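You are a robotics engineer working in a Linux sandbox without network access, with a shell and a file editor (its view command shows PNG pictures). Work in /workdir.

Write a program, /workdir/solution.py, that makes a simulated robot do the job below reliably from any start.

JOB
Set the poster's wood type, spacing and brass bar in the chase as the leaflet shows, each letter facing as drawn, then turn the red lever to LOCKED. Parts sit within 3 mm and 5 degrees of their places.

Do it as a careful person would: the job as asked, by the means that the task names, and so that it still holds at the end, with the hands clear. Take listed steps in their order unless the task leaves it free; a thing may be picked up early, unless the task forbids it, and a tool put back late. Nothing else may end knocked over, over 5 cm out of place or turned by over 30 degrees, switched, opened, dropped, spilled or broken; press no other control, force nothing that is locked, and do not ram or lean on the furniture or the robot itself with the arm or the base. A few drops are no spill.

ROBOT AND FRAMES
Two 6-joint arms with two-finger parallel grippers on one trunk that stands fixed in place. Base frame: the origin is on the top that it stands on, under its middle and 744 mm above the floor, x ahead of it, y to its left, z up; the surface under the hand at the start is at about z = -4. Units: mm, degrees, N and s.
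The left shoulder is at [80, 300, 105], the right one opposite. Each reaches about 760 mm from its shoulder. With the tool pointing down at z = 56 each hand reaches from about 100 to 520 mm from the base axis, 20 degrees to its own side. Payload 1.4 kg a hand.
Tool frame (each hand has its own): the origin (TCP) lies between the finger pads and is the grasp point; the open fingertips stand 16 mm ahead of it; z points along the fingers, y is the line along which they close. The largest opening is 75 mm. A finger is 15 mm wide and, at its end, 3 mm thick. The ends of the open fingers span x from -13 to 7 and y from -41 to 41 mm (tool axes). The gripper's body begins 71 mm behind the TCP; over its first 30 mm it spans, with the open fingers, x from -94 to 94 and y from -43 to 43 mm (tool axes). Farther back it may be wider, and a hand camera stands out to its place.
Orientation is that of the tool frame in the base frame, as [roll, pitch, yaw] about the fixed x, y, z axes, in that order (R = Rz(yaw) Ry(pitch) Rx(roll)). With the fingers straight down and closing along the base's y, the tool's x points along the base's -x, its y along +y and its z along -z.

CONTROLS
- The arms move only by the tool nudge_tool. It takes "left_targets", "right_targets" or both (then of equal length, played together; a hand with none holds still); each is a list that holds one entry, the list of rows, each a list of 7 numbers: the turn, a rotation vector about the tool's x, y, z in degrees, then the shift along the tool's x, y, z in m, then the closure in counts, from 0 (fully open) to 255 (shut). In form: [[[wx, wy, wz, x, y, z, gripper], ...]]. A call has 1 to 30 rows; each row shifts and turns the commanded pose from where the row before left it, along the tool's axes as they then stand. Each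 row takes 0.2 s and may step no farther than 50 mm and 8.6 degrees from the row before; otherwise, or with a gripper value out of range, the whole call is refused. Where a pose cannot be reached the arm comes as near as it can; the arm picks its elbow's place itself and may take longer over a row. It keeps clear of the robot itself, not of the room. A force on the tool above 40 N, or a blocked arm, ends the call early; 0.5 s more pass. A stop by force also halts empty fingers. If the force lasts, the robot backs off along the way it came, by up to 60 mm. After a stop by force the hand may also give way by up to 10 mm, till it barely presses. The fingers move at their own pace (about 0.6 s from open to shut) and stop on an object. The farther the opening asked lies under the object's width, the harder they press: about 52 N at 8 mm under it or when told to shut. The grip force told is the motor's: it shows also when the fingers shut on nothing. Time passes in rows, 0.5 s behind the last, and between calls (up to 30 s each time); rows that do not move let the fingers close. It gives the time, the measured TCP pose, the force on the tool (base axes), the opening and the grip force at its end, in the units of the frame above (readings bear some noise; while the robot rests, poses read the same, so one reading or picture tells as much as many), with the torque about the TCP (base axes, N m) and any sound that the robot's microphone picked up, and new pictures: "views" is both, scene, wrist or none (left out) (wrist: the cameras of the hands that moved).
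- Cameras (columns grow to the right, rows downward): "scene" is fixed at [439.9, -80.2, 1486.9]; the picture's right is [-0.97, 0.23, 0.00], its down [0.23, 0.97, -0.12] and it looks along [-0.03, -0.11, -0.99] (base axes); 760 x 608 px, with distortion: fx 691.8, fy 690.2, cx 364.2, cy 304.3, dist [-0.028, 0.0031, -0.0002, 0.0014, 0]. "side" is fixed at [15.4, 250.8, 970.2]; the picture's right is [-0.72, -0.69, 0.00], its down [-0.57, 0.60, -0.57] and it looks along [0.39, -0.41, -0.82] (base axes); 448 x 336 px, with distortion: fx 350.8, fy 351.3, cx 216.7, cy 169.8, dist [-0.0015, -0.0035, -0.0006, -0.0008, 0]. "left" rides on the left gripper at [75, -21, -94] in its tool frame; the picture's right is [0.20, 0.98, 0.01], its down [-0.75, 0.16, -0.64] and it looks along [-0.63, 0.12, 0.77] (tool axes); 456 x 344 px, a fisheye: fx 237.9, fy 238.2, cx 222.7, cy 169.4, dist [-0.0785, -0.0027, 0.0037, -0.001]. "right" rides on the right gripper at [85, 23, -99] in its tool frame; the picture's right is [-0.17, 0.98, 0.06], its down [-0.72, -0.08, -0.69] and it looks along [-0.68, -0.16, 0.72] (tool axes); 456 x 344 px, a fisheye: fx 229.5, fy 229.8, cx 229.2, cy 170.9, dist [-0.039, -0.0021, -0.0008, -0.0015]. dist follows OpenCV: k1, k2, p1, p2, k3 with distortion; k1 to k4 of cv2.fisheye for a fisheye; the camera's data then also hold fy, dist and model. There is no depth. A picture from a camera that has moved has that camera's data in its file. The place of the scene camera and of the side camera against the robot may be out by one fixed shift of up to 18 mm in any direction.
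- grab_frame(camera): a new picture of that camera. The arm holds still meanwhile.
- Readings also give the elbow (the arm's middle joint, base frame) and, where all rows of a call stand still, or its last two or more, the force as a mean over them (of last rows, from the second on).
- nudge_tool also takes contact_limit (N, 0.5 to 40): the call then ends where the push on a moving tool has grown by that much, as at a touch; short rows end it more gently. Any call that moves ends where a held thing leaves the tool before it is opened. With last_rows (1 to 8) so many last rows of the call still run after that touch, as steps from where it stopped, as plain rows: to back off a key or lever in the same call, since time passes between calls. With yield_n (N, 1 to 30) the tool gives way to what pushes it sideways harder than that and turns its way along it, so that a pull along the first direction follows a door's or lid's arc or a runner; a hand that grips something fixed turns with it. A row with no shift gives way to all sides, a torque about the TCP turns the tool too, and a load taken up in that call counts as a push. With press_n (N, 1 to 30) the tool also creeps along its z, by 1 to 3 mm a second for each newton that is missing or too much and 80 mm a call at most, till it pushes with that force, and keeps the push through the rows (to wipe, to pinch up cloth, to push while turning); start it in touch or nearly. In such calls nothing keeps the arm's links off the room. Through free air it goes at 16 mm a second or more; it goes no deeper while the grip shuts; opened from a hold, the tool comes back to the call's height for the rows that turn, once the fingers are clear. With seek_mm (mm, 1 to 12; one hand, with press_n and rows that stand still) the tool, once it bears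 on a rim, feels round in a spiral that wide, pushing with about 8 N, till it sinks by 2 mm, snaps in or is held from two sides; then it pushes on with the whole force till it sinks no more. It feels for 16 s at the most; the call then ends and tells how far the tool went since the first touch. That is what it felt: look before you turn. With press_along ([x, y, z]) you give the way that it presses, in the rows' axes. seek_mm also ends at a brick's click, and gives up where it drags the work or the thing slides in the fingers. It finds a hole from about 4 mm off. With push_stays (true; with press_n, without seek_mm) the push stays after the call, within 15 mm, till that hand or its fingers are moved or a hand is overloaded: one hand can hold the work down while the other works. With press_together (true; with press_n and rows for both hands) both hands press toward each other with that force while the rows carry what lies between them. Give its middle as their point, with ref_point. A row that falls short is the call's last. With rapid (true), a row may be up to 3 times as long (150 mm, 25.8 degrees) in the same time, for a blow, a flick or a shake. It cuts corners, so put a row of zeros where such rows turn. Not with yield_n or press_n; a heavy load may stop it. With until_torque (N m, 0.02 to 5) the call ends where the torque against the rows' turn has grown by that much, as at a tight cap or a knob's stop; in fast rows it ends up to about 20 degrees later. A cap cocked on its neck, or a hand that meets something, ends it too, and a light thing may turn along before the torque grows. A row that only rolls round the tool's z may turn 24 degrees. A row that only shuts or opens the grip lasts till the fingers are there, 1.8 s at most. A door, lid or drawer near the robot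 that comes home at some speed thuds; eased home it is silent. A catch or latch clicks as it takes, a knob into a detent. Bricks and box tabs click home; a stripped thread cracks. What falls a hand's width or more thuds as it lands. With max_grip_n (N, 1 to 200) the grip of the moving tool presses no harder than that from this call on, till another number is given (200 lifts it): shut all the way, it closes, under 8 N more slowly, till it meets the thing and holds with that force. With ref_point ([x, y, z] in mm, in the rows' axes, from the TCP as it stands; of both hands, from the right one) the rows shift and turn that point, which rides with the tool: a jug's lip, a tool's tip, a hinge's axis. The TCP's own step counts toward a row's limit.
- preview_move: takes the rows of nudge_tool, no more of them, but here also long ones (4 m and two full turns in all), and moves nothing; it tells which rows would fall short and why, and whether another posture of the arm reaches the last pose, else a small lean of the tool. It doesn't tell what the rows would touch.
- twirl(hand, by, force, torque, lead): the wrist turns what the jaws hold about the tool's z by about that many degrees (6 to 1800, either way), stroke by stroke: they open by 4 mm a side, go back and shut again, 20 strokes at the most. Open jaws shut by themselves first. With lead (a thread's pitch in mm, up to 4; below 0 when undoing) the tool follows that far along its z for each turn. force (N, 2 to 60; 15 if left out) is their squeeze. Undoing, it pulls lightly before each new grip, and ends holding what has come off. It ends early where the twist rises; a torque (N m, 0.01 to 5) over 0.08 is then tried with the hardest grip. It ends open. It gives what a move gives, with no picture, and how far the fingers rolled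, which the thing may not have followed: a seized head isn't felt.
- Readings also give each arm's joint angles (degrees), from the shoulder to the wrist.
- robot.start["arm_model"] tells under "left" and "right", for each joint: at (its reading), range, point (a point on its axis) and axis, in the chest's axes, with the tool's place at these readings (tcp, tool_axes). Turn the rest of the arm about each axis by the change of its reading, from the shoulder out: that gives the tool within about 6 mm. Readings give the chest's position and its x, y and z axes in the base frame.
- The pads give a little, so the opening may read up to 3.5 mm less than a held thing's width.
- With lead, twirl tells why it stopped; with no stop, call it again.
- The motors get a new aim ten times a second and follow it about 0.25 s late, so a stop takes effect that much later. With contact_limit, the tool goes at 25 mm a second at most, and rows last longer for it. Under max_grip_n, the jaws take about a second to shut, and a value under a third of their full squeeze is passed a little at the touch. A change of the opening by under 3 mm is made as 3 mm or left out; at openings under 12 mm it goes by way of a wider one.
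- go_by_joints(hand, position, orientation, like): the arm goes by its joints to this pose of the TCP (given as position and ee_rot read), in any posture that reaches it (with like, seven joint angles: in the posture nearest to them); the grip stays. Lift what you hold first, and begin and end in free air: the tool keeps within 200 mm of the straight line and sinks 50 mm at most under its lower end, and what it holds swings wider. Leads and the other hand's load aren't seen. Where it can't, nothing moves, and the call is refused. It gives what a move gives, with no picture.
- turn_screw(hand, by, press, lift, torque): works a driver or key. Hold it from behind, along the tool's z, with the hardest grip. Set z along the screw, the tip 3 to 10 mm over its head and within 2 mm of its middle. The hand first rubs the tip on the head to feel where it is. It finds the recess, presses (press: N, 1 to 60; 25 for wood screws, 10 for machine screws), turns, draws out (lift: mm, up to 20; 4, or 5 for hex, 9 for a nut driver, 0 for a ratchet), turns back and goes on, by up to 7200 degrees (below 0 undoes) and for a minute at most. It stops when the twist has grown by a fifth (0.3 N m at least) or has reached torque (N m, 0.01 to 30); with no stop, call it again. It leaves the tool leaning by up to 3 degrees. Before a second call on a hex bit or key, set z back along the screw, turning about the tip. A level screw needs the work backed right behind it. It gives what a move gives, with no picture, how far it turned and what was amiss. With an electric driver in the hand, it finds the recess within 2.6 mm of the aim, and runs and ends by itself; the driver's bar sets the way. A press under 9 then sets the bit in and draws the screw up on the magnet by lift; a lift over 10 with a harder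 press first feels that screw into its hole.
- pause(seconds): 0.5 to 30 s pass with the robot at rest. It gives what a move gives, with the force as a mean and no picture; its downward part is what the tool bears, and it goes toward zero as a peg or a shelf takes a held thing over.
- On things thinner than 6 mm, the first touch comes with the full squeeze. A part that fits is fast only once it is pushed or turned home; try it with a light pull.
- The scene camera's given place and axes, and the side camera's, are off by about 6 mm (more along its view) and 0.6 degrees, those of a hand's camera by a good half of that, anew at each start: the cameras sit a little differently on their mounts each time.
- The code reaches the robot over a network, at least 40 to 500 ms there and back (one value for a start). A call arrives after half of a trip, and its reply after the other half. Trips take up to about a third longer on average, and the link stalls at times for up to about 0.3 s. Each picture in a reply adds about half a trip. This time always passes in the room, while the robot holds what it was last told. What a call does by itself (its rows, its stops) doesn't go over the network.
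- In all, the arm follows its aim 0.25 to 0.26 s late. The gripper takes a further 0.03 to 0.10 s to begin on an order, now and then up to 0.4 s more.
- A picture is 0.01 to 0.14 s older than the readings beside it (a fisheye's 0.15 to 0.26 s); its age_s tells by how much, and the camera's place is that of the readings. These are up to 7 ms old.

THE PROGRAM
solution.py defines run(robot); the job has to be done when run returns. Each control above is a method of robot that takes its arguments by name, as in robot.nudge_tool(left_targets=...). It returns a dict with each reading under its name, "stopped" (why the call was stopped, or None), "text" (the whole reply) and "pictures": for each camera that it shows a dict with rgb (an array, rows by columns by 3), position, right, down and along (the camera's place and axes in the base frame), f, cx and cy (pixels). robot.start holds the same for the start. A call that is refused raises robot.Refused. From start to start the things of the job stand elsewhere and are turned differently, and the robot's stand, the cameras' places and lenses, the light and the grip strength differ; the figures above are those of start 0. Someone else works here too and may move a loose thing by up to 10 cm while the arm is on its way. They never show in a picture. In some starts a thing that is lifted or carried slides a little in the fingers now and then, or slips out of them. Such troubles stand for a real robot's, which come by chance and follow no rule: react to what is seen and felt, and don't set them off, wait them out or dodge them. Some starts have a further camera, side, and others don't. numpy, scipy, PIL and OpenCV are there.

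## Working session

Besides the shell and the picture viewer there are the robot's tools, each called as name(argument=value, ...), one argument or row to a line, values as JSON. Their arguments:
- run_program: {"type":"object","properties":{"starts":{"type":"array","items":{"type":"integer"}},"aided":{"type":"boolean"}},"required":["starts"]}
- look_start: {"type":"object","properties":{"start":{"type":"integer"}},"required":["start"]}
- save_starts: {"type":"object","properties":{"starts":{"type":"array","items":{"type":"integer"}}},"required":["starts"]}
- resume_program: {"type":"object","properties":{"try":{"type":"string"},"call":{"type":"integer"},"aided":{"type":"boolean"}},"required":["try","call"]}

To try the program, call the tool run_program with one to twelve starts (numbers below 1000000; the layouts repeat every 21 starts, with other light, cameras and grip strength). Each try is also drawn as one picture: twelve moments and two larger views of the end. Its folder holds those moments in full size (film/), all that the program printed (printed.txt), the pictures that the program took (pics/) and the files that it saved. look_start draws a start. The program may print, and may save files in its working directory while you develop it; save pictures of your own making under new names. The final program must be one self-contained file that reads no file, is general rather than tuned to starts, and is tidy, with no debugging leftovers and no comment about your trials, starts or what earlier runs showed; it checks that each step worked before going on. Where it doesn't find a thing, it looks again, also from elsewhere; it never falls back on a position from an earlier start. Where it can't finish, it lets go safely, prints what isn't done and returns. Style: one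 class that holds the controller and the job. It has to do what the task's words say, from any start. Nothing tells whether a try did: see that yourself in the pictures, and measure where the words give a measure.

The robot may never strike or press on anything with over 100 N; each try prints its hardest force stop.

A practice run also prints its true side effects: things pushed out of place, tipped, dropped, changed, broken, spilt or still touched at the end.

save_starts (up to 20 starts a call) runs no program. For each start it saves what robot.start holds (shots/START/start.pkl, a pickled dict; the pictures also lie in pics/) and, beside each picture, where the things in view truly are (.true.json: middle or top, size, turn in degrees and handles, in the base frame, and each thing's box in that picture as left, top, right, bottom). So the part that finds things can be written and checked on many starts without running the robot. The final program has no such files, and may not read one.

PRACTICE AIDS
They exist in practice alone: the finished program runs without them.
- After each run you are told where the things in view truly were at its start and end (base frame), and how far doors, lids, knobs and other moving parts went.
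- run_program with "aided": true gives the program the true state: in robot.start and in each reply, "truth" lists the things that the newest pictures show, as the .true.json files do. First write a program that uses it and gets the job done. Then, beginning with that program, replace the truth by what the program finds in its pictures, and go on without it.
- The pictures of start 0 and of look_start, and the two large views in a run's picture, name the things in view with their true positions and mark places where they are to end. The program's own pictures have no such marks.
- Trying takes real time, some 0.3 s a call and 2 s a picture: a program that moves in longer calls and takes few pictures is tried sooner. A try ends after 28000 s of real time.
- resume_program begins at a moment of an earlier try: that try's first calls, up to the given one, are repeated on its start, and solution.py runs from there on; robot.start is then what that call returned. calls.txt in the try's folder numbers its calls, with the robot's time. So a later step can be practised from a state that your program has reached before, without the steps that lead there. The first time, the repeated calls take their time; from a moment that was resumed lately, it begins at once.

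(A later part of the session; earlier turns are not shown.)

```bash
cd /workdir && cat src/p0_head.py src/p5_class.py
```

```text
"""Sets the poster's type, spacing and brass bar in the chase and locks it."""
import contextlib
import functools
import itertools
import re
from types import SimpleNamespace as Record

import cv2
import numpy as np
from numpy.linalg import norm
from scipy.ndimage import gaussian_filter1d, maximum_filter1d
from scipy.optimize import least_squares
from scipy.spatial.transform import Rotation

DEG = np.pi / 180
JOINTS = [0, 1, 3, 4, 5, 6]
WRIST = (-44, 0, -170)
INNER, WALL, WALL_TOP, WALL_FOOT = np.array([109.05, 72.2]), 16.9, 12.85, -1.3
NORMALS = np.array([[1, 0, 0], [0, 1, 0], [-1, 0, 0], [0, -1, 0.0]])
CORNERS = np.array([[1, -1], [1, 1], [-1, 1], [-1, -1.0]])
EDGE_BIAS = 0.17

# The two cards lean back on stands: width, height and printed patches (middle, height, width, tallness, darkening).
CARD_LEAN = 30 * DEG
CARDS = [(430, 310, [(a, b, 44, 58, 1) for a in (-155, -52, 52, 155) for b in (133, 222)]
          + [(-104, 50, 54, 72, 1), (104, 50, 54, 72, 1), (0, 291, 396, 12, 1)]),
         (254, 317, [(0, 143, 208, 279, 1), (0, 143, 168, 241, -0.3)])]

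# Parts: x along the width, y to the top of the letter, z up. A letter on its side is a kind of its own, facing x.
WIDTH = {'P': 25.5, 'R': 28.3, 'I': 14.1, 'N': 31.1, 'T': 27, 'F': 22.7, 'A': 32.6, 'M': 39.7, 'Y': 29.7, '9': 24.1}
FALLEN = {'fallen ' + letter: letter for letter in WIDTH}
SIZE = {**{letter: (width, 40, 22) for letter, width in WIDTH.items()},
        **{kind: (22, 40, WIDTH[letter]) for kind, letter in FALLEN.items()},
        'narrow': (16.6, 40, 14.1), 'wide': (44.9, 40, 14.1), 'reglet': (142.8, 12, 14.1), 'bar': (142.8, 12, 14.1)}
HALF = {kind: np.array(size) / 2 for kind, size in SIZE.items()}
STRIPS = ('reglet', 'bar')
SPACERS = ('narrow', 'wide')
EITHER_WAY = ('I', 'N') + SPACERS + STRIPS
RELIEF = 2.5
CAP = 19
GLYPH = {
    'I': [[(-6.1, -CAP), (-6.1, CAP), (6.1, CAP), (6.1, -CAP)]],
    'T': [[(-12.4, CAP), (12.4, CAP), (12.4, 11.6), (5.6, 11.6), (5.6, -CAP), (-5.6, -CAP), (-5.6, 11.6),
           (-12.4, 11.6)]],
    'F': [[(10.4, -CAP), (-0.6, -CAP), (-0.6, -2.3), (-9.3, -2.3), (-9.3, 5.3), (-0.6, 5.3), (-0.6, 11.6),
           (-10.4, 11.6), (-10.4, CAP), (10.4, CAP)]],
    'R': [[(13.4, CAP), (13.4, -CAP), (2.3, -CAP), (2.3, -2.8), (-2.3, -3.2), (-2.3, -CAP), (-13.2, -CAP), (-13, -4),
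           (-9, 0.5), (-13, 5), (-13, 13), (-10, 17.5), (-4, CAP)],
          [(-2.3, 4.5), (2.3, 4.5), (2.3, 11.7), (-2.3, 11.7)]],
    'P': [[(12, CAP), (12, -CAP), (1, -CAP), (1, -3.5), (-6, -3), (-11.5, 2), (-12, 12), (-9, 17.5), (-3, CAP)],
          [(-2.5, 4), (1, 4), (1, 11.7), (-2.5, 11.7)]],
    'N': [[(-14.7, -CAP), (-14.7, CAP), (-4.7, CAP), (-4.7, 1), (4.5, CAP), (14.7, CAP), (14.7, -CAP), (4.7, -CAP),
           (4.7, -1), (-4.5, -CAP)]],
    'A': [[(-15.4, -CAP), (-9.3, CAP), (9.3, CAP), (15.4, -CAP), (4.2, -CAP), (3.2, -13), (-3.2, -13), (-4.2, -CAP)],
          [(-2.5, -5.7), (2.5, -5.7), (0, 12)]],
    'M': [[(-19, -CAP), (-19, CAP), (-4, CAP), (0, -1), (4, CAP), (19, CAP), (19, -CAP), (10, -CAP), (10, 6),
           (4, -CAP), (-4, -CAP), (-10, 6), (-10, -CAP)]],
    'Y': [[(-14, CAP), (-3, CAP), (0, 8), (3, CAP), (14, CAP), (5.3, -6), (5.3, -CAP), (-5.3, -CAP), (-5.3, -6)]],
    '9': [[(-11, 11), (-8, 17), (0, CAP), (8, 17), (11, 11), (11, 0), (8, -4.5), (-1.5, -4), (-1.5, -11), (1.5, -11),
           (2, -7.5), (11, -7.5), (10.5, -14), (6, -18.3), (-3, -CAP), (-8.5, -17), (-11, -11)],
          [(-1.7, 2.5), (1.7, 2.5), (1.7, 11.5), (-1.7, 11.5)]],
}
FAMILIES = (tuple(GLYPH), STRIPS, SPACERS, tuple(FALLEN))

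# Colours are relative to the bare table; TONES turns them into lightness, warmth and tint.
INK = (0.4, 0.38, 0.36)
COLOUR = {**dict.fromkeys([*GLYPH, *FALLEN], (1.02, 0.85, 0.6)), 'reglet': (0.76, 0.48, 0.37), 'bar': (1.0, 0.79, 0.37)}
GLEAMS, GLARE = (0.65, 0.9, 1.2, 1.9), 1.15
TONES = np.array([[1 / 3, 1 / 3, 1 / 3], [1.5, 0, -1.5], [1, -2, 1]], np.float32).T
FAINT = np.array([0.04, 0.06, 0.08], np.float32)

# The forme from the far wall to the lever; each line from the robot's right to its left.
FORME = [('P', 'R', 'I', 'N', 'T', 'narrow'), ('reglet',), ('F', 'A', 'I', 'R', 'wide'), ('reglet',),
         ('M', 'A', 'Y', 'narrow', '9'), ('bar',)]
SHORT = 11
BED = 5.2
PIVOT, CAM_TOP, LEVER_TOP, LEVER_WIDTH = np.array([-65.2, 0]), 8.2, 18.3, 6.8
OPEN, LOCKED = 120 * DEG, 240 * DEG

# The hand, in the tool's frame (mm). A finger: z, x of its back edge, its thickness.
FINGER = np.array([(15.5, -3, 2.5), (0, -16, 4.6), (-13, -28, 6.8), (-43, -56, 19.5), (-71, -70, 24)])
FINGER_FRONT = 7.3
PALM = np.array([(-94, y, z) for y in range(-44, 45, 11) for z in (-71, -86, -101)])
PAD = np.array([0.5, 0, 10])
WIDEST = 75
SLACK = np.array([0.18, 0.66, 0.5, 0.35, 0.25, 0.13]) * DEG
BAR_WEIGHT = 2.0
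STIFFNESS = np.array([80, 80, 80, 40, 10, 10]) * 1000
TILTS = (0, 10, -10, 20, -20, 28, -28, 36, -33)
RIGHTING = 68 * DEG
PLAY = 0.17 * DEG
FOLDED = np.array([0, 12, 92, 76, 90, 0]) * DEG
STRETCHED = 36 * DEG
BODY_ZONE = 160
HOVER = 42
MAST_LEAN = 15 * DEG


class Typesetter:
    """Drives both arms and does the job. Poses are in the chase's frame: origin in the middle of its bed, x to
    its far wall, z up. A step that goes wrong raises RuntimeError and is tried again from what is then seen."""

    def __init__(self, robot):
        self.robot = robot
        self.reading = robot.start
        self.scale = 1.0
        self.scene = None
        self.table = np.zeros((0, 2), np.float32)
        self.cards = []
        self.loose = []
        self.shunned = []
        self.places = np.zeros((0, 2))
        self.lines = []
        self.slots = []
        self.lever = OPEN
        self.locked = False
        self.random = np.random.default_rng(0)
        self.arms = [self.new_arm(hand) for hand in ('left', 'right')]

    # ---------------------------------------------------------------- arms

    def new_arm(self, hand):
        picture = self.reading['pictures'][hand]
        camera = axes_frame([picture[k] for k in ('right', 'down', 'along')], picture['position'])
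        arm = Record(hand=hand, chain=make_chain(self.reading, hand), opening=WIDEST, load=None, parked=False,
                     errors=np.zeros(15), base=np.eye(4), fix=np.eye(4), sense=0.0, q=None, sightings=[], mounts=[])
        self.read(arm)
        self.forget_aim(arm)
        arm.given_mount = arm.mount = inv(arm.aim) @ camera
        return arm

    def read(self, arm):
        R = Rotation.from_euler('xyz', self.reading[arm.hand + '_ee_rot'], degrees=True).as_matrix()
        joints = np.radians(self.reading[arm.hand + '_joint angles'])[JOINTS]
        q = inverse(arm.chain, frame(R, self.reading[arm.hand + '_position']), joints)
        q = joints if q is None else q
        if arm.q is not None:
            arm.sense = np.clip(arm.sense + (q[0] - arm.q[0]) / PLAY, -1, 1)
        arm.q, arm.width = q, self.reading[arm.hand + '_gripper_width']

    @staticmethod
    def forget_aim(arm):
        arm.aim, arm.goal = forward(arm.chain, arm.q), arm.q
        arm.lead = arm.strain = np.zeros(6)

    @staticmethod
    def corrections(arm, errors, sense):
        """Where the arm truly stands, and what to add to its joint readings."""
        foot = shift(*arm.chain.point[0])
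        return arm.base @ foot @ twist(errors[:6]) @ inv(foot), np.r_[sense * (errors[6] - PLAY), errors[7:12]]

    def posture(self, arm, q):
        """The true pose of the tool and the joints' places at these readings."""
        stand, offsets = self.corrections(arm, arm.errors, arm.sense)
        tool, joints, _ = links(arm.chain, q + offsets)
        return arm.fix @ stand @ tool, apply(arm.fix @ stand, joints)

    def tool(self, arm):
        return self.posture(arm, arm.q)[0]

    def solve(self, arm, tool, seed=None, margin=4 * DEG):
        """The readings at which the tool truly has that pose, or None."""
        stand, offsets = self.corrections(arm, arm.errors, arm.sense)
        q = inverse(arm.chain, inv(arm.fix @ stand) @ tool, seed)
        if q is None:
            return None
        q, (low, high) = q - offsets, arm.chain.range.T
        return q if (q > low + margin).all() and (q < high - margin).all() else None

    @staticmethod
    def rows(arm, poses, opening):
        closure = int(np.clip(round(255 * (1 - opening / WIDEST)), 0, 255))
        steps = [between(a, b) for a, b in zip([arm.aim] + poses, poses)]
        return {arm.hand + '_targets': [[(step[3:] / DEG).tolist() + (step[:3] / 1000).tolist() + [closure]
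                                         for step in steps]]}

    def send(self, arm, poses, views='none'):
        for k in range(0, len(poses), 30):
            self.reading = self.robot.nudge_tool(**self.rows(arm, poses[k:k + 30], arm.opening), views=views)
            arm.aim = poses[k:k + 30][-1]
            self.read(arm)
            if self.reading['stopped'] or 'out of reach' in self.reading['text']:
                self.forget_aim(arm)
                if self.reading['stopped'] or norm((poses[-1] - arm.aim)[:3, 3]) > 14:
                    raise RuntimeError(self.reading['stopped'] or f'the {arm.hand} arm fell short')
                return

    def straining(self, arm, q, point, force, torque=(0, 0, 0)):
        """How far the soft joints must be strained for a point of the tool to push with that force."""
        tool, points, axes = links(arm.chain, q)
        R = arm.base[:3, :3].T
        return (np.cross(axes, apply(tool, point) - points) @ R @ force + axes @ R @ torque) / STIFFNESS

    def follow(self, arm, path, touching=False):
        """Sends the arm through joint positions, aiming ahead by what friction and the load take. In free air,
        part of the miss is put down to a drift of the robot's commanded pose."""
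        poses = []
        for q in path:
            arm.lead, arm.goal = np.clip(arm.lead + 10 * (q - arm.goal), -SLACK, SLACK), q
            if arm.load and arm.load.kind == 'bar':
                q = q + self.straining(arm, q, arm.load.seat[:3, 3], (0, 0, BAR_WEIGHT * self.scale ** 3))
            last, pose = (poses or [arm.aim])[-1], forward(arm.chain, in_range(arm.chain, q + arm.lead))
            step = between(last, pose)
            n = int(max(norm(step[:3]) / 45, norm(step[3:]) / (8.3 * DEG))) + 1
            poses += [last @ twist(step * k / n) for k in range(1, n)] + [pose]
        self.send(arm, poses)
        if not touching:
            miss = between(forward(arm.chain, in_range(arm.chain, arm.goal)), forward(arm.chain, arm.q))
            if norm(miss[:3]) > 30 or norm(miss[3:]) > 7 * DEG:
                raise RuntimeError(f'the {arm.hand} arm is held up')
            arm.aim, arm.goal = arm.aim @ twist(miss / max(3.5, 0.7 * norm(miss[:3]))), arm.q

    def grip(self, arm, opening):
        arm.opening = opening
        self.send(arm, [arm.aim] * 3)

    def relax(self, arm):
        """Takes the push off whatever the hand bears on."""
        arm.goal, arm.lead, arm.strain = arm.q, np.zeros(6), np.zeros(6)
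        self.follow(arm, [arm.q], touching=True)

    def line(self, arm, tool, pace=8, force=None, torque=(0, 0, 0)):
        """Moves the tool straight to a pose, by pace mm a row. With a force, it is to push that hard there."""
        path = [arm.goal - arm.strain]
        start = self.posture(arm, path[0])[0]
        way = between(start, tool)
        n = int(max(norm(way[:3]), 120 * norm(way[3:])) / pace) + 1
        for k in range(1, n + 1):
            path.append(self.solve(arm, start @ twist(way * k / n), path[-1], margin=-8 * DEG))
            if path[-1] is None:
                raise RuntimeError(f'a pose is out of the {arm.hand} arm\'s reach')
        strain = np.zeros(6) if force is None else self.straining(arm, path[-1], PAD, force, torque)
        strains, arm.strain = np.linspace(arm.strain, strain, len(path)), strain
        self.follow(arm, (path + strains)[1:], touching=force is not None)

    def settle(self, arm, tool, within=1.5):
        """Moves the tool to a pose in free air, and again if it has come to rest too far off."""
        for leniency in (1, 1.15, 1.3, 1.6, 1 + 4 / within):
            self.line(arm, tool)
            miss = between(tool @ shift(*PAD), self.tool(arm) @ shift(*PAD))
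            if max(norm(miss[:3] * (1, 1, 0.7)), norm(miss[3:]) / (0.7 * DEG)) < within * leniency:
                return
        raise RuntimeError(f'something is in the {arm.hand} hand\'s way')

    # ----------------------------------------------------------- clearance

    def box(self, part):
        return part.pose, HALF[part.kind] * self.scale

    def parts(self, but=None):
        return [part for part in self.loose + [slot.part for slot in self.slots] if part and part is not but]

    def walls(self):
        boxes = []
        for side, normal in enumerate(NORMALS):
            away, length = np.roll(INNER, side)
            middle = (normal * (away + WALL / 2) + (0, 0, WALL_TOP / 2 - 1)) * self.scale
            half = np.array([WALL / 2, length + WALL, WALL_TOP / 2 + 1]) * self.scale
            boxes.append((shift(*middle) @ turn(z=side * 90 * DEG), half))
        return boxes

    def lever_pose(self, angle):
        return shift(*PIVOT * self.scale) @ turn(z=angle)

    def lever_boxes(self):
        boxes = [(shift(21.2, 0, LEVER_TOP / 2), (14.3, LEVER_WIDTH / 2, LEVER_TOP / 2))]
        boxes += [(shift(-1.8, 3.2, CAM_TOP / 2) @ turn(z=k * 30 * DEG), (12.8, 3.4, CAM_TOP / 2)) for k in range(6)]
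        return [(self.lever_pose(self.lever) @ rescaled(pose, self.scale), np.multiply(half, self.scale))
                for pose, half in boxes]

    def stands(self):
        """The robot's own fixed pieces: the low ones and the tall ones."""
        feet = [apply(self.corrections(arm, arm.errors, 0)[0], arm.chain.point[0])[:2] for arm in self.arms]
        heading = turn(z=wrap(np.arctan2(*(feet[0] - feet[1])[::-1]) - np.pi / 2, np.pi))
        *feet, middle = [shift(*foot, -BED * self.scale) @ heading for foot in feet + [np.mean(feet, 0)]]
        middle = middle @ shift(-self.arms[0].chain.point[0, 0])
        low = [(foot @ shift(z=3), np.array([37, 101, 3])) for foot in feet]
        tall = [(middle @ turn(y=-MAST_LEAN) @ shift(z=450), np.array([24, 24, 450]))]
        for spoke in (turn(z=k * 45 * DEG) for k in range(4)):
            low.append((middle @ spoke @ shift(z=10), np.array([53, 22, 10])))
            tall += [(pose @ spoke @ shift(z=55), np.array([36, 15, 55])) for pose in feet + [middle]]
        return low, tall

    def low_things(self, but=None):
        return self.walls() + self.lever_boxes() + self.stands()[0] + [self.box(part) for part in self.parts(but)]

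    def tall_things(self):
        return self.stands()[1] + [(pose @ shift(70), half + (70, 0, 0)) for pose, half in self.cards]

    def room(self, arm, q, things, opening=WIDEST):
        """How far the arm with its load stays from tall things and from itself, and how low it comes."""
        tool, joints = self.posture(arm, q)
< truncated lines 293-352 >
...re], [here, there]], detours):
            path = self.arc(arm, [arm.q, *(in_range(arm.chain, via, 0.1) for via in vias), goal])
            if all((self.room(arm, q, things, opening) >= need).all() for q in path[::-1]):
                yield path

    def route(self, arm, goal, opening, margin, beyond=()):
        """A clear path that the robot accepts too, along with what is to come beyond it; or None. The robot
        judges by the fingers as they stand, so near its body they are set first."""
        near = self.from_foot(arm, self.posture(arm, goal)[0][:3, 3])[0] < BODY_ZONE
        for path in itertools.islice(self.clear_paths(arm, goal, opening, margin), 8):
            if near and not arm.load and abs(arm.width - opening) > 5:
                self.grip(arm, opening)
            rows = path[::-(len(path) // 25 + 1)][::-1]
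            poses = [forward(arm.chain, q) for q in rows + list(beyond)]
            short = re.search(r'fall short\D*(\d+)', self.robot.preview_move(**self.rows(arm, poses, opening))['text'])
            if not short:
                return path
            if int(short.group(1)) >= len(rows):
                break
        return None

    def go(self, arm, goal, margin=20):
        path = self.route(arm, goal, max(arm.opening, arm.load.width if arm.load else 0), margin)
        if not path:
            raise RuntimeError(f'no clear way for the {arm.hand} arm')
        arm.strain = np.zeros(6)
        self.follow(arm, path)

    def make_way(self, arm):
        for other in self.arms:
            if other is not arm and not other.parked:
                self.rise(other)
                self.park(other)

    def travel(self, arm, tool, margin=20):
        """Takes the tool over the table to a pose, with the other arm out of the way."""
        self.make_way(arm)
        self.rise(arm)
        arm.fix, arm.parked = np.eye(4), False
        goal = self.solve(arm, tool, margin=DEG)
        if goal is None:
            raise RuntimeError(f'a pose is out of the {arm.hand} arm\'s reach')
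        self.go(arm, goal, margin)

    def park(self, arm, swing=120):
        """Swings the folded arm outward, off the table."""
        goal = FOLDED - (swing * DEG, 0, 0, 0, 0, 0)
        if self.scene is None:
            self.follow(arm, self.arc(arm, [arm.q, np.r_[arm.q[0], goal[1:]], goal]))
        else:
            self.go(arm, goal)
        arm.parked = True

    # ------------------------------------------------------------- looking

    def look(self, arm):
        """A picture from the hand's camera with the hand itself, the robot's stands and the cards masked."""
        self.send(arm, [arm.aim] * 2, views='wrist')
        camera = self.tool(arm) @ turn(*arm.errors[12:]) @ arm.mount
        view = make_view(self.reading['pictures'][arm.hand], camera, self.scale, 3)
        hand = np.zeros(view.gray.shape, np.uint8)
        for finger in finger_points(arm.width):
            uv = project(view.lens, apply(inv(arm.mount), finger))
            cv2.fillConvexPoly(hand, cv2.convexHull(uv[:64].round().astype(np.int32)), 1)
            cv2.fillConvexPoly(hand, cv2.convexHull(uv[56:].round().astype(np.int32)), 1)
        body = (self.tool(arm) @ shift(-40, 0, -110), np.array([58, 70, 48]))
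        view.hidden |= grow(hand, 2 if arm.mounts else 12)
        low, tall = self.stands()
        view = screened(view, [body] + self.cards + tall)
        view.solids = self.walls() + low
        spots = on_plane(view, np.indices(hand.shape).T[..., ::-1].transpose(1, 0, 2), 0)
        level(view, ~view.hidden & (norm(spots - camera[:3, 3], axis=-1) < 450))
        return view

    def sight_chase(self, arm, view, doubt=0.6):
        """Corrects the arm's pose by the chase's frame in the picture; tells whether that worked."""
        held = [(self.tool(arm) @ arm.load.seat, HALF[arm.load.kind] * self.scale + 3)] if arm.load else []
        clear = screened(view, [self.box(part) for part in self.parts()] + held)
        if len(arm.sightings) < 3:
            guess, doubt, reaches = find_chase(clear, 90, 15), 20, (20, 12, 8, 4, 3, 2)
        else:
            guess, reaches = rescaled(view.pose, 1 / self.scale), (9, 5, 3, 2, 2)
        fit = fit_edges(clear, guess, chase_edges, [doubt] * 3 + [doubt / 250] * 3, reaches)
        if fit.hits < 60 or fit.share < 0.6:
            return False
        spread = np.linalg.inv(fit.info + 1e-6 * np.eye(6)) + np.diag(np.square([0.4] * 3 + [0.12 * DEG] * 3))
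        arm.sightings.append((arm.q, arm.sense, fit.pose, np.linalg.cholesky(np.linalg.inv(spread)).T))
        camera = rescaled(fit.pose, self.scale)
        arm.fix, view.pose = camera @ inv(view.pose) @ arm.fix, camera
        return True

    def calibrate(self, arm, scale_doubt):
        """Fits the arm's stand, joint errors and camera, and the work's scale, to its sightings of the chase."""
        sigma = np.r_[20, 20, 15, np.array([0.7, 0.7, 3, 0.1, 1.5, 1.5, 2.5, 2.5, 2.5, 0.3, 0.3, 0.3]) * DEG, scale_doubt]

        def misses(x):
            errors, scale = x[:-1] * sigma[:-1], self.scale + x[-1] * sigma[-1]
            rows = [x]
            for q, sense, seen, weight in arm.sightings:
                stand, offsets = self.corrections(arm, errors, sense)
                camera = stand @ forward(arm.chain, q + offsets) @ turn(*errors[12:]) @ arm.mount
                miss = weight @ between(seen, rescaled(camera, 1 / scale))
                rows.append(miss / (1 + miss @ miss / 16) ** 0.25)
            return np.concatenate(rows)

        x = least_squares(misses, np.r_[arm.errors, 0] / sigma, method='lm', ftol=1e-5).x * sigma
        arm.errors, arm.fix = x[:-1], np.eye(4)
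        self.scale += x[-1]

    def viewpoints(self, arm, count):
        """Safe poses, as unlike as can be, from which the hand's camera sees much of the chase."""
        things, lens, found = self.tall_things(), self.robot.start['pictures'][arm.hand], []
        outline = chase_edges(np.array([0, 0, 200]))[0] * self.scale
        for _ in range(20000):
            q = self.random.uniform((-60, -15, 20, 40, 65, -100), (90, 75, 120, 84, 115, 100)) * DEG
            tool = self.posture(arm, q)[0]
            camera = tool @ arm.mount
            if tool[2, 2] > -0.8 or not 140 < camera[2, 3] < 250 or norm(camera[:2, 3]) > 260:
                continue
            uv = project(lens, apply(inv(camera), outline)) - (lens['cx'], lens['cy'])
            sight = np.mean((norm(uv, axis=1) < 200) & (uv[:, 1] > -150) & (uv[:, 1] < 25))
            if sight > 0.5 and (np.array(self.room(arm, q, things)) > (45, 70)).all():
                found.append((sight - norm(camera[:3, 3]) / 600, q))
        if not found:
            raise RuntimeError(f'the {arm.hand} hand cannot see the chase')
        pool = np.array([q for _, q in sorted(found, key=lambda f: -f[0])[:max(30, len(found) // 2)]])
        chosen = [pool[0]]
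        while len(chosen) < count:
            apart = norm((pool[:, None] - chosen) * (2, 1, 1, 1, 1, 0.5), axis=-1).min(1)
            chosen.append(pool[apart.argmax()])
        return [self.posture(arm, q)[0] for q in chosen]

    def learn_arm(self, arm, scale_doubt):
        """Finds where the hand's camera sits against the fingers, and the arm against the chase."""
        for tool in self.viewpoints(arm, 12):
            if len(arm.sightings) == 7:
                break
            try:
                self.travel(arm, tool, margin=40)
            except RuntimeError:
                continue
            view = self.look(arm)
            whole = Record(**{**vars(view), 'hidden': np.zeros_like(view.hidden)})
            fit = fit_edges(whole, arm.given_mount, finger_edges, [3] * 3 + [0.006] * 3, (14, 10, 7, 5, 3, 2, 2))
            if fit.share > 0.6:
                arm.mounts.append(between(arm.given_mount, fit.pose))
                arm.mount = arm.given_mount @ twist(np.median(arm.mounts, 0))
            if self.sight_chase(arm, view, 3):
                self.calibrate(arm, scale_doubt if len(arm.sightings) > 3 else 1e-5)
        if len(arm.sightings) < 3:
            raise RuntimeError(f'the {arm.hand} hand\'s camera does not find the chase')

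    def overhead(self, pose):
        view = make_view(self.robot.grab_frame(camera='scene')['pictures']['scene'], pose, self.scale, 0.5)
        level(view, box_outline(view, (np.eye(4), np.array([200, 400, 1])))[0])
        return view

    def find_workplace(self):
        """Finds the chase and the cards from above, with the arms swung out of the picture."""
        picture = self.robot.start['pictures']['scene']
        camera = axes_frame([picture[k] for k in ('right', 'down', 'along')], picture['position'])
        for swing in (120, 90, 140):
            for arm in self.arms:
                self.park(arm, swing)
            view = self.overhead(shift(-330) @ camera)
            fit = fit_edges(view, find_chase(view, 500, 45), chase_edges, (20, 20, 40, 0.005, 0.005, 0.05), (6, 4, 3, 2, 2))
            if fit.share > 0.65:
                break
        else:
            raise RuntimeError('the chase is not in sight')
        self.scene, self.scale = fit.pose, camera[2, 3] / fit.pose[2, 3]
        view.pose = rescaled(self.scene, self.scale)
        self.cards = find_cards(view)
        for arm in self.arms:
            arm.base = view.pose @ inv(camera)
        self.arms.sort(key=lambda arm: norm(self.posture(arm, arm.q)[1][0]))
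        for arm, scale_doubt in zip(self.arms, (0.02, 0.002)):
            self.learn_arm(arm, scale_doubt)

    def take_in(self, view, near=None):
        """Brings the list of loose parts up to date with a picture, all of it or round one part."""
        spots = on_plane(view, np.indices(view.gray.shape).T[..., ::-1].transpose(1, 0, 2), 8)
        region = (self.on_table(spots) > 15) & (norm(spots - view.pose[:3, 3], axis=-1) < 2 * view.pose[2, 3])
        if near:
            region &= box_distance(spots, self.box(near)) < 25
        inside = (np.abs(spots[..., :2]) < INNER * self.scale).all(-1)
        known = self.walls() + self.lever_boxes() + [self.box(slot.part) for slot in self.slots if slot.part]
        view, kept = screened(view, [(pose, half + 2) for pose, half in known + self.stands()[0]]), []
        for part in self.loose:
            shape = box_outline(view, self.box(part))[0]
            if part is near or not (shape & region).any() or self.shown(view, part) < 0.8:
                kept.append(part)
            elif part.sure or view.close:
                fit = self.refit(view, part)
                if plausible(fit) and norm(fit.pose[:2, 3] - part.pose[:2, 3]) < 7:
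                    part.pose = self.grounded(fit.pose, part) if near else part.pose
                    kept.append(part)
        self.loose = kept
        areas = (region & ~inside, -BED * self.scale, 0), (region & inside, 0, 0.75)
        self.discover(view, areas, known, [(*GLYPH, *STRIPS), SPACERS])
        wanted = [slot.kind for slot in self.slots if not slot.part]
        fallen = [kind for kind, letter in FALLEN.items() if len(self.stock(letter)) < wanted.count(letter)]
        if fallen:
            self.discover(view, areas, known, [fallen])

    def discover(self, view, areas, known, groups):
        """Adds the parts that are new in the picture. An area is a region, its floor and how much of a part must show."""
        for area, floor, least in areas:
            for fit in find_parts(screened(view, [(p.pose, self.box(p)[1] + 2) for p in self.loose]), area, floor, groups):
                middle = at_height(fit.pose[:2, 3], floor + HALF[fit.kind][2] * self.scale)
                pose = shift(*middle) @ turn(z=yaw_of(fit.pose))
                part = Record(kind=fit.kind, pose=pose, rivals=fit.rivals, sure=False, failed=[])
                shunned = any(p.kind == fit.kind and norm(p.pose[:3, 3] - middle) < 6 for p in self.shunned)
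                if (fit.shown > least and (view.close or not shunned)
                        and clearance(middle, known + [self.box(p) for p in self.loose]) > 3
                        and self.on_table(box_corners(self.box(part))).min() > 0):
                    self.loose.append(part)

    def stock(self, kind):
        return [part for part in self.loose if kind in (part.kind, FALLEN.get(part.kind))]

    def forget(self, part):
        self.loose = [other for other in self.loose if other is not part]

    def shun(self, part):
        """Forgets a false find, so that the view from above does not bring it back."""
        self.forget(part)
        self.shunned.append(part)

    def shown(self, view, part):
        """The share of a part's top that the picture shows."""
        uv = pixels(view, dense(box_corners((part.pose, self.box(part)[1] * (0.8, 0.8, 1)))[4:], 6))
        return 1 - sample(view.hidden.astype(np.float32), uv[None], 1).mean()

    def refit(self, view, part):
        own = screened(view, self.walls() + [self.box(other) for other in self.parts(part)], self.box(part))
        return fit_part(own, part.kind, part.pose, (6, 6, view.doubt, 0.01, 0.01, 0.1), (3, 2, 1.5, 1, 0.7, 0.7, 0.7))

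    @staticmethod
    def grounded(pose, part):
        """A fitted pose, level and at the height that the part is known to have."""
        return shift(*pose[:2, 3], part.pose[2, 3]) @ turn(z=yaw_of(pose))

    def on_table(self, points):
        """How far points lie within the table's outline."""
        side = np.roll(self.table, -1, 0) - self.table
        inward = np.c_[-side[:, 1], side[:, 0]] / norm(side, axis=1)[:, None]
        return (points[..., :2] @ inward.T - (self.table * inward).sum(1)).min(-1)

    def survey(self, swing=120):
        """Looks over the whole table from above."""
        robot = []
        for arm in sorted(self.arms, key=lambda arm: arm.parked):
            self.park(arm, swing)
            tool, joints = self.posture(arm, arm.q)
            robot += [(shift(*point), np.full(3, 36)) for point in dense(np.vstack([joints[1:], tool[:3, 3]]), 5)[:-4]]
        view = self.overhead(rescaled(self.scene, self.scale))
        if not len(self.table):
            self.cards = find_cards(view)
        low, tall = self.stands()
        view = screened(view, self.cards + robot + tall)
        view.solids = self.walls() + low
        bare = (norm(blur(view.image - 1, 1) @ TONES, axis=-1) < 0.2) & ~view.hidden
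        patches = cv2.connectedComponents((~grow(~bare, 3)).astype(np.uint8))[1]
        by_chase = patches[box_outline(view, (np.eye(4), at_height(INNER * self.scale + 80, 1)))[0] & (patches > 0)]
        top = on_plane(view, np.argwhere(np.isin(patches, by_chase))[:, ::-1], 0)[:, :2]
        self.table = cv2.convexHull(np.vstack([self.table, top]).astype(np.float32))[:, 0]
        spots = self.table_spots(25)
        unseen = sample(grow(view.hidden, 22).astype(np.float32), pixels(view, at_height(spots, 0))[None], 1)[0]
        self.places = spots[unseen == 0]
        self.take_in(view)
```

```bash
cd /workdir && sed -n 1,350p src/p6_job.py
```

```text
    def stance(self, spot, yaws, opening, margin=8, past=0):
        """An arm and a tool pose with the fingertips at a spot, or so far past it that the camera has it in plain
        view. The arm at work and its present turn come first, unless it would have to stretch."""
        options = []
        for arm, yaw, tilt in itertools.product(self.arms, yaws, TILTS):
            tool = shift(*spot) @ turn(z=yaw) @ shift(past) @ upright(tilt)
            swing = abs(wrap(yaw - yaw_of(self.tool(arm))))
            options.append((abs(tilt) / 10 + 2 * arm.parked + swing / 2 + self.stretch(arm, tool), arm, tool))
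        for _, arm, tool in sorted(options, key=lambda option: option[0]):
            if self.reaches(arm, tool, opening, margin):
                arm.opening = opening
                return arm, tool
        raise RuntimeError('a place is out of reach')

    def stretch(self, arm, pose):
        return max(norm(self.from_foot(arm, pose[:3, 3])[:2]) - 410, 0) / 25

    def look_at(self, spot, yaws=()):
        """Takes a close picture of a spot, with the hand turned one of these ways if there is room for that."""
        for turns, past in itertools.product((yaws, range(0, 360, 45)), (45, 10)):
            try:
                arm, tool = self.stance(at_height(spot[:2], 15), np.radians(turns), WIDEST, 15, past)
            except RuntimeError:
                continue
            self.travel(arm, shift(z=HOVER) @ tool)
            return arm, self.look(arm)
        raise RuntimeError('a place cannot be looked at')

    def inspect(self, arm, view, part):
        """Finds what a loose part is and how it lies against the hand, and what lies round it. Away from the
        chase, a small offset is taken for the arm's error."""
        sighted = norm(part.pose[:2, 3]) < 180 * self.scale and self.sight_chase(arm, view)
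        others, family = self.low_things(part), next(family for family in FAMILIES if part.kind in family)
        own = screened(view, others, self.box(part))
        fits = [self.refit(view, part)] + identify(own, apply(part.pose, (0, 0, -self.box(part)[1][2])), 20, family)
        fits = [fit for fit in filter(None, fits)
                if fit.misfit < 0.35 and fit.hue_misfit < 1 and clearance(fit.pose[:3, 3], others) > 3]
        fit = max(fits, key=lambda fit: fit.gain, default=None)
        if fit is None:
            self.shun(part)
            self.take_in(view)
            raise RuntimeError(f'the {part.kind} is not where it was')
        error = (part.pose - fit.pose)[:3, 3]
        fix = shift(z=error[2]) if sighted or norm(error[:2]) > 15 else shift(*error)
        part.kind, part.pose, part.sure = fit.kind, self.grounded(fix @ fit.pose, part), True
        arm.fix, view.pose = fix @ arm.fix, fix @ view.pose
        self.take_in(view, part)

    def search(self, kind):
        """Looks for a missing part, step by step: from above, at parts it may be taken for, over the whole table."""
        for swing in (120, 90, 140):
            yield self.survey(swing)
        kinds = [part.kind for part in self.parts()]
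        spare = {kind for kind in kinds if kinds.count(kind) > sum(slot.kind == kind for slot in self.slots)}
        doubtful = [part for part in self.loose if (part.kind in spare or not part.sure)
                    and any({part.kind, kind} <= set(family) for family in FAMILIES)]
        for part in sorted(doubtful, key=lambda part: (part.kind not in spare, kind not in part.rivals)):
            with contextlib.suppress(RuntimeError):
                self.inspect(*self.look_at(part.pose[:3, 3]), part)
            yield
        for spot in sorted(self.table_spots(130), key=norm):
            with contextlib.suppress(RuntimeError):
                self.take_in(self.look_at(spot)[1])
            yield

    def find(self, kind):
        for _ in itertools.chain([None], self.search(kind)):
            if self.stock(kind):
                return sorted(self.stock(kind), key=lambda part: (len(part.failed), norm(part.pose[:2, 3])))
        self.shunned = []
        raise RuntimeError(f'the {kind} is nowhere to be seen')

    # ------------------------------------------------------------ planning

    def lay_out(self):
        """The forme's slots. A line is built up from one wall, so that its wider end piece comes last."""
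        far = INNER[0]
        for kinds in FORME:
            side = 1 if SIZE[kinds[0]][0] > SIZE[kinds[-1]][0] else -1
            edge, line = INNER[1], []
            for kind in kinds[::-side]:
                half = HALF[kind]
                pose = rescaled(shift(far - half[1], side * (edge - half[0]), half[2]) @ turn(z=-90 * DEG), self.scale)
                line.append(Record(kind=kind, pose=pose, side=side, before=line[-1] if line else None,
                                   last=len(line) == len(kinds) - 1, part=None, home=False))
                edge -= 2 * half[0]
            far -= SIZE[kinds[0]][1]
            self.lines.append(line)
            self.slots += line

    def way_in(self, slot):
        """A part's poses on its way in: come down beside its place, moved up to its neighbour, and laid down.
        It is laid short of its slot, which leaves room for the far finger."""
        away = shift(y=-slot.side)[:3, 3]
        rest = shift(-4.2 if slot.kind == 'bar' else -SHORT * self.scale) @ slot.pose
        if SIZE[slot.kind][0] < 20:
            rest = shift(*11 * away) @ rest
            return shift(z=4) @ rest, shift(z=4) @ rest, rest
        if slot.kind in STRIPS:
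            touch = shift(z=11 * self.scale) @ rest @ turn(y=-slot.side * 7 * DEG)
            return shift(-2.5, 9 * away[1], 5) @ touch, touch, rest
        touch = shift(z=WALL_TOP * self.scale + 2 if slot.last else 3) @ rest
        gap = (slot.before.part.pose - slot.before.pose)[:3, 3] @ away if slot.before else 0
        return shift(*(max(gap, 0) + 5) * away) @ touch, touch, rest

    def grips(self, part, skews=(0,)):
        """Ways to hold a part, the plain ones first. The seat is the part's pose in the tool's frame."""
        half, found = self.box(part)[1], []
        tips = (10.5, 13.5) if part.kind in GLYPH else (5.5, 8.5)
        offsets = (0, 14, -14, 22, -22, 35, -35) if part.kind in STRIPS else (0, 3, -3, 6, -6, 10, -10)
        for side, skew, tilt, offset, tip in itertools.product(range(4), skews, TILTS, offsets, tips):
            width, length = 2 * half[1 - side % 2], half[side % 2]
            span = (width + 20 * abs(np.sin(skew * DEG))) / np.cos(skew * DEG)
            if span < WIDEST - 8 and abs(offset) + max(width / 2 * abs(np.tan(skew * DEG)), 5) < length:
                tool = (turn(z=side * 90 * DEG) @ shift(offset, 0, tip * self.scale - half[2]) @ turn(z=skew * DEG)
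                        @ upright(tilt))
                cost = abs(tilt / 10) ** 1.5 + 3 * abs(offset) / length + (tip - tips[0]) / 1.5 + abs(skew) / 3
                found.append(Record(seat=inv(tool), side=side, skew=skew, tilt=tilt, width=width, span=span, cost=cost))
        return sorted(found, key=lambda grip: grip.cost)

    @staticmethod
    def leeway(grip, pose, things):
        """How far each finger can stand off a part that lies among things; 0 if there is no room."""
        tool = pose @ inv(grip.seat)
        return next((gap for gap in (8, 5, 3) if all(finger_clearance(tool, grip.span + k * gap, things) > gap / 3
                                                     for k in (2, 1))), 0)

    def ways_to_take(self, part, skews):
        """The arms and grips that can take a part from where it lies, best first."""
        things = [box for box in self.low_things(part) if box_distance(part.pose[:3, 3], box) < 160]
        grips, beyond = [], set()
        for grip in self.grips(part, skews):
            gap = self.leeway(grip, part.pose, things)
            grip.cost += (8 - gap) ** 2 / 6 + 2 * part.failed.count(grip.side)
            grip.opening = min(grip.span + 2 * gap, WIDEST)
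            grips += [grip] * (gap > 0)
        for arm, grip in sorted(itertools.product(self.arms, grips), key=lambda way: way[1].cost + way[0].parked / 2):
            alike = (arm.hand, grip.side, grip.skew, grip.tilt, round(grip.seat[0, 3] / 14))
            if alike not in beyond and self.reaches(arm, part.pose @ inv(grip.seat), grip.opening):
                yield arm, grip
            else:
                beyond.add(alike)

    def admits(self, slot, arm, seat, gap=2):
        """Whether a part that is held so can be brought to its slot."""
        if abs(seat[1, 1]) < 0.9:
            return False
        tools = [pose @ inv(seat) for pose in self.way_in(slot)]
        things = self.walls() + self.lever_boxes()
        if slot.before:
            things.append((slot.before.pose, HALF[slot.before.kind] * self.scale + (0, 30, 0)))
        opening = SIZE[slot.kind][1] * self.scale + 6
        return (all(finger_clearance(tool, opening, things) > gap for tool in tools)
                and all(self.reaches(arm, shift(z=tools[2][2, 3] - tool[2, 3]) @ tool, opening) for tool in tools[::2]))

    @staticmethod
    def seats(kind, seat):
        """The seat, and for a part that looks the same when turned round, that one too."""
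        return [seat, seat @ turn(z=np.pi)][:1 + (kind in EITHER_WAY)]

    def table_spots(self, step):
        grid = np.stack(np.meshgrid(np.arange(-400, 400, step), np.arange(-700, 700, step)), -1).reshape(-1, 2)
        return grid[self.on_table(grid) > 50]

    def unhandiness(self, part, arms, spots):
        """How ill spots suit a part that these arms are to take: too near, far or far back, or cramped."""
        room = np.min([box_distance(spots, box) for box in self.low_things(part) + self.tall_things()], 0)
        far = np.max([np.abs(norm(self.from_foot(arm, spots)[:, :2], axis=1) - 320) for arm in arms], 0)
        ahead = self.from_foot(arms[0], spots)[:, 0]
        return np.maximum(far, 80) + norm(spots, axis=1) / 5 - 2 * np.minimum(room, 70) - 2 * np.minimum(ahead, 60)

    def free_places(self, part, arms):
        """Poses on the bare table for a part, the handiest for these arms first."""
        half, things = self.box(part)[1], self.low_things(part) + self.tall_things()
        things.append((np.eye(4), at_height(INNER * self.scale, 20)))
        spots = at_height(self.places, half[2] - BED * self.scale)
        room = np.min([box_distance(spots, box) for box in things], 0)
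        spots = spots[(room > half[1] + 18) & (self.from_foot(arms[0], spots)[:, 0] > BODY_ZONE + 10)]
        for spot in spots[np.argsort(self.unhandiness(part, arms, spots))[:25]]:
            for yaw in np.arange(12) * 30 * DEG:
                pose = shift(*spot) @ turn(z=yaw)
                outline = dense(box_corners((pose, half))[:4], 8)
                if clearance(outline, things) > 16 and self.on_table(outline).min() > 25:
                    yield pose

    def righting(self, part, arm, seat):
        """A pose on the bare table from which a fallen letter tips onto its foot, or None. For that the hand has to
        take it leaning far over its face, which the camera must see, and to lay it down leaning the other way."""
        if seat[2, 0] > -0.5 or apply(inv(seat), arm.mount[:3, 3])[0] < 50:
            return None
        half, tipped = self.box(part)[1], turn(y=-RIGHTING)
        tipped = shift(z=np.abs(tipped[2, :3]) @ half - half[2]) @ tipped
        poses = (pose @ tipped for pose in self.free_places(part, [arm]))
        return next((pose for pose in poses if self.reaches(arm, pose @ inv(seat), WIDEST)), None)

    def plan(self, part, slot=None):
        """An arm and a grip to take a part with, and where to lay it if that grip can't bring it to the slot, or
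        can't stand it up."""
        def serves(arm, seat):
            return self.righting(part, arm, seat) is not None if fallen else self.admits(slot, arm, seat)

        fallen = part.kind in FALLEN
        takes, sets = {}, {}
        for arm, grip in self.ways_to_take(part, (0,)):
            if takes and grip.cost > min(best.cost for _, best in takes.values()) + (9 if fallen else 4.5):
                break
            takes.setdefault((arm.hand, grip.side), (arm, grip))
            if (slot or fallen) and any(serves(arm, seat) for seat in self.seats(part.kind, grip.seat)):
                return arm, grip, None
        takes = list(takes.values())
        for grip, arm in itertools.product(self.grips(part) if (slot or fallen) and takes else [], self.arms):
            if sets and grip.cost > min(best.cost for _, best in sets.values()) + 2:
                break
            if (arm.hand, grip.side) not in sets and serves(arm, grip.seat):
                sets[arm.hand, grip.side] = arm, grip
        pairs = itertools.product(takes, sets.values()) if slot or fallen else zip(takes, takes)
        for (arm, grip), (setter, hold) in sorted(pairs, key=lambda pair: pair[0][1].cost + pair[1][1].cost)[:12]:
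            for pose in self.free_places(part, (arm, setter)):
                visits = [(arm, inv(grip.seat))] + [(setter, turn(z=a) @ inv(hold.seat)) for a in (-0.15, 0.15)]
                if all(self.reaches(visitor, pose @ tool, WIDEST, 4 if fallen else 12) for visitor, tool in visits):
                    return arm, grip, pose
        return None

    def plan_drag(self, part):
        """An arm, a grip that need not be square, and the step by which it slides a part to a handier place."""
        half, things = self.box(part)[1], self.low_things(part)
        steps = at_height(list(itertools.product(range(-60, 61, 15), repeat=2)), 0)
        steps = steps[norm(steps, axis=1) > 20]
        outline = dense(box_corners((part.pose, half * (1, 1, 0.5)))[:4], 8)
        for arm, grip in itertools.islice(self.ways_to_take(part, (0, 12, -12, 24, -24, 36, -36)), 4):
            for step in steps[np.argsort(self.unhandiness(part, [arm], part.pose[:3, 3] + steps))]:
                way, tool = np.linspace(0, step, 6)[1:], part.pose @ inv(grip.seat)
                if (clearance(outline + way[:, None], things) > min(clearance(outline, things) - 1, 8)
                        and all(finger_clearance(shift(*to) @ tool, grip.span + 10, things) > 2 for to in way)
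                        and self.on_table(outline + step).min() > 10
                        and self.reaches(arm, shift(*step) @ tool, grip.opening)):
                    return arm, grip, step
        return None

    def plan_shove(self, part):
        """An arm, the pose of its shut fingers beside a part, and the step by which they shove it to a handier place."""
        (pose, half), things, options = self.box(part), self.low_things(part) + self.cards, []
        outline = dense(box_corners((pose, half * (1, 1, 0.5)))[:4], 8)
        draws = self.random.uniform((-0.5, 45, -np.pi, -0.65, -0.65), (0.5, 85, np.pi, 0.65, 0.65), (3000, 5))
        for side, (askew, length, yaw, *slant) in enumerate(draws):
            track = pose @ turn(z=side * 90 * DEG + askew)
            tool = turn(*slant) @ turn(z=yaw) @ upright(0)
            x, y, z = apply(tool, finger_points(0)).reshape(-1, 3).T
            low, lead = z < z.min() + 7, x[z < z.min() + 2 * half[2] - 4].max()
            face = min(np.roll(half[:2], side) / (np.cos(askew), abs(np.sin(askew))))
            tool = track @ shift(-face - lead - 10, -y[low].mean(), 4 - half[2] - z.min()) @ tool
            options.append((30 * (norm(slant) + abs(askew)) + 3 * (lead - x[low].max()), tool, length * track[:3, 0]))
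        ends = pose[:3, 3] + 0.85 * np.array([step for _, _, step in options])
        options = [(cost + ill, arm, tool, step) for arm in self.arms
                   for ill, (cost, tool, step) in zip(self.unhandiness(part, [arm], ends), options)]
        for _, arm, tool, step in sorted(options, key=lambda option: option[0])[:3000]:
            way = np.linspace(0, step, 9)[1:]
            if (clearance(outline + way[:, None], things) > min(clearance(outline, things) - 1, 6)
                    and finger_clearance(tool, 0, things + [(pose, half)]) > 4 and self.on_table(outline + step).min() > 20
                    and all(finger_clearance(shift(*to) @ tool, 0, things) > 3 for to in way)
                    and all(self.reaches(arm, stop, 0, 10) for stop in (tool, shift(*step) @ tool))):
                return arm, inv(pose) @ tool, step
        return None

    # ------------------------------------------------------------ handling

    def rise(self, arm, height=HOVER):
        """Lifts the hand until the fingers and their load are at a height: straight up, where it can."""
        for _ in range(3):
            lowest = self.room(arm, arm.q, [])[1]
            if lowest < height - 7:
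                tool = shift(z=height - lowest) @ self.tool(arm)
                out = arm.base[:3, :2] @ self.from_foot(arm, tool[:3, 3])[:2]
                ends = (shift(*aside * out / norm(out)) @ tool for aside in (0, -10, 10, -25, 25))
                self.line(arm, next((end for end in ends if self.solve(arm, shift(z=8) @ end, arm.q, 0) is not None), tool))

    def approach(self, arm, part, hold, opening):
        """Brings the hand over a part and makes sure that it lies as planned; hold is the tool's pose against it."""
        kind, planned, arm.opening = part.kind, part.pose, opening
        self.travel(arm, shift(z=HOVER) @ planned @ hold)
        self.inspect(arm, self.look(arm), part)
        part.pose = min(self.seats(part.kind, part.pose), key=lambda pose: norm(between(planned, pose)[3:]))
        moved = between(planned, part.pose)
        if part.kind != kind or norm(moved[:3]) > 10 or norm(moved[3:]) > 12 * DEG:
            raise RuntimeError(f'the {kind} does not lie as it seemed to')
        return part.pose @ hold

    def shove(self, part, arm, hold, step):
        part.failed.append(None)
        tool = self.approach(arm, part, hold, 0)
        if finger_clearance(tool, 0, self.low_things()) < 2:
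            raise RuntimeError(f'there is no room beside the {part.kind}')
        self.settle(arm, shift(z=24) @ tool, within=2)
        self.settle(arm, tool, within=2)
        self.forget(part)
        self.line(arm, shift(*step) @ tool, pace=5, force=(0, 0, 0))
        self.line(arm, shift(*0.85 * step) @ tool)
        self.rise(arm, HOVER + 8)
        self.take_in(self.look(arm))

    def drag(self, part, arm, grip, step):
        place = shift(*step) @ part.pose
        self.pick(arm, part, grip)
        self.line(arm, shift(z=1.5) @ place @ inv(part.seat), pace=5, force=(0, 0, 0))
        self.let_go(arm, place, 6)

    def pick(self, arm, part, grip):
        part.failed.append(grip.side)
        kind, tool = part.kind, self.approach(arm, part, inv(grip.seat), grip.opening)
        gap = self.leeway(grip, part.pose, self.low_things(part))
        if not gap:
            raise RuntimeError(f'there is no room beside the {kind}')
        arm.opening = min(grip.opening, grip.span + 2 * gap)
        self.settle(arm, shift(z=18) @ tool, within=gap / 3)
        self.settle(arm, tool)
        self.grip(arm, 0)
        if kind == 'wide' and not grip.skew and abs(arm.width + 0.7 - 2 * self.box(part)[1][grip.side % 2]) < 1.5:
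            part.pose = part.pose @ turn(z=90 * DEG)
            raise RuntimeError('the wide block lies the other way round')
        if not grip.width - 3.5 < arm.width < grip.span + 2:
            raise RuntimeError(f'the fingers did not close on the {kind}')
        moved = between(inv(grip.seat), inv(part.pose) @ self.tool(arm)) * (1, 0, 1, 0, 1, 0)
        part.seat, part.width, part.failed = inv(twist(moved)) @ grip.seat, grip.width, []
        arm.load = part
        self.forget(part)

    def plain_ground(self, arm, tool):
        """A pose near this one from which the hand's camera sees the load against bare ground."""
        outline = dense(box_corners((tool @ arm.load.seat, self.box(arm.load)[1] + 5)), 3)
        way = outline - (tool @ arm.mount)[:3, 3]
        ground = np.vstack([outline + way * (z - outline[:, 2:]) / np.minimum(way[:, 2:], -1) for z in (0, 15)])
        steps = at_height(list(itertools.product(range(-135, 46, 15), range(-90, 91, 15))), 0)
        things = self.low_things() + self.cards
        clutter = (np.min([box_distance(ground + steps[:, None], box) for box in things], 0) < 4).mean(1)
        for step in steps[np.argsort(norm(steps, axis=1) + 900 * clutter)]:
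            if self.reaches(arm, shift(*step[:2], -HOVER) @ tool, arm.load.width, 12):
                return shift(*step) @ tool
        return tool

    def sight_load(self, arm, view):
        """Finds whether the part has clearly slid in the fingers, and how far. The bar mirrors the fingers too much
        for that, and is left to touch."""
        part, tool = arm.load, self.tool(arm)
        if part.kind == 'bar':
            return
        sigma = np.r_[np.abs(part.seat[:3, :3].T) @ (5, 0.5, 0.5), np.abs(part.seat[:3, :3].T) @ (0.003, 0.06, 0.003)]
        fit = fit_part(view, part.kind, tool @ part.seat, sigma, (3, 3, 2, 1.5, 1, 0.7, 0.7, 0.7))
        sigma = np.repeat((0.3, 0.005), 3) * (3 if part.kind in SPACERS else 1)
        unmoved = fit_part(view, part.kind, tool @ part.seat, sigma, (1, 0.7, 0.7))
        if fit and unmoved and fit.misfit < min(0.2, 0.65 * unmoved.misfit):
```

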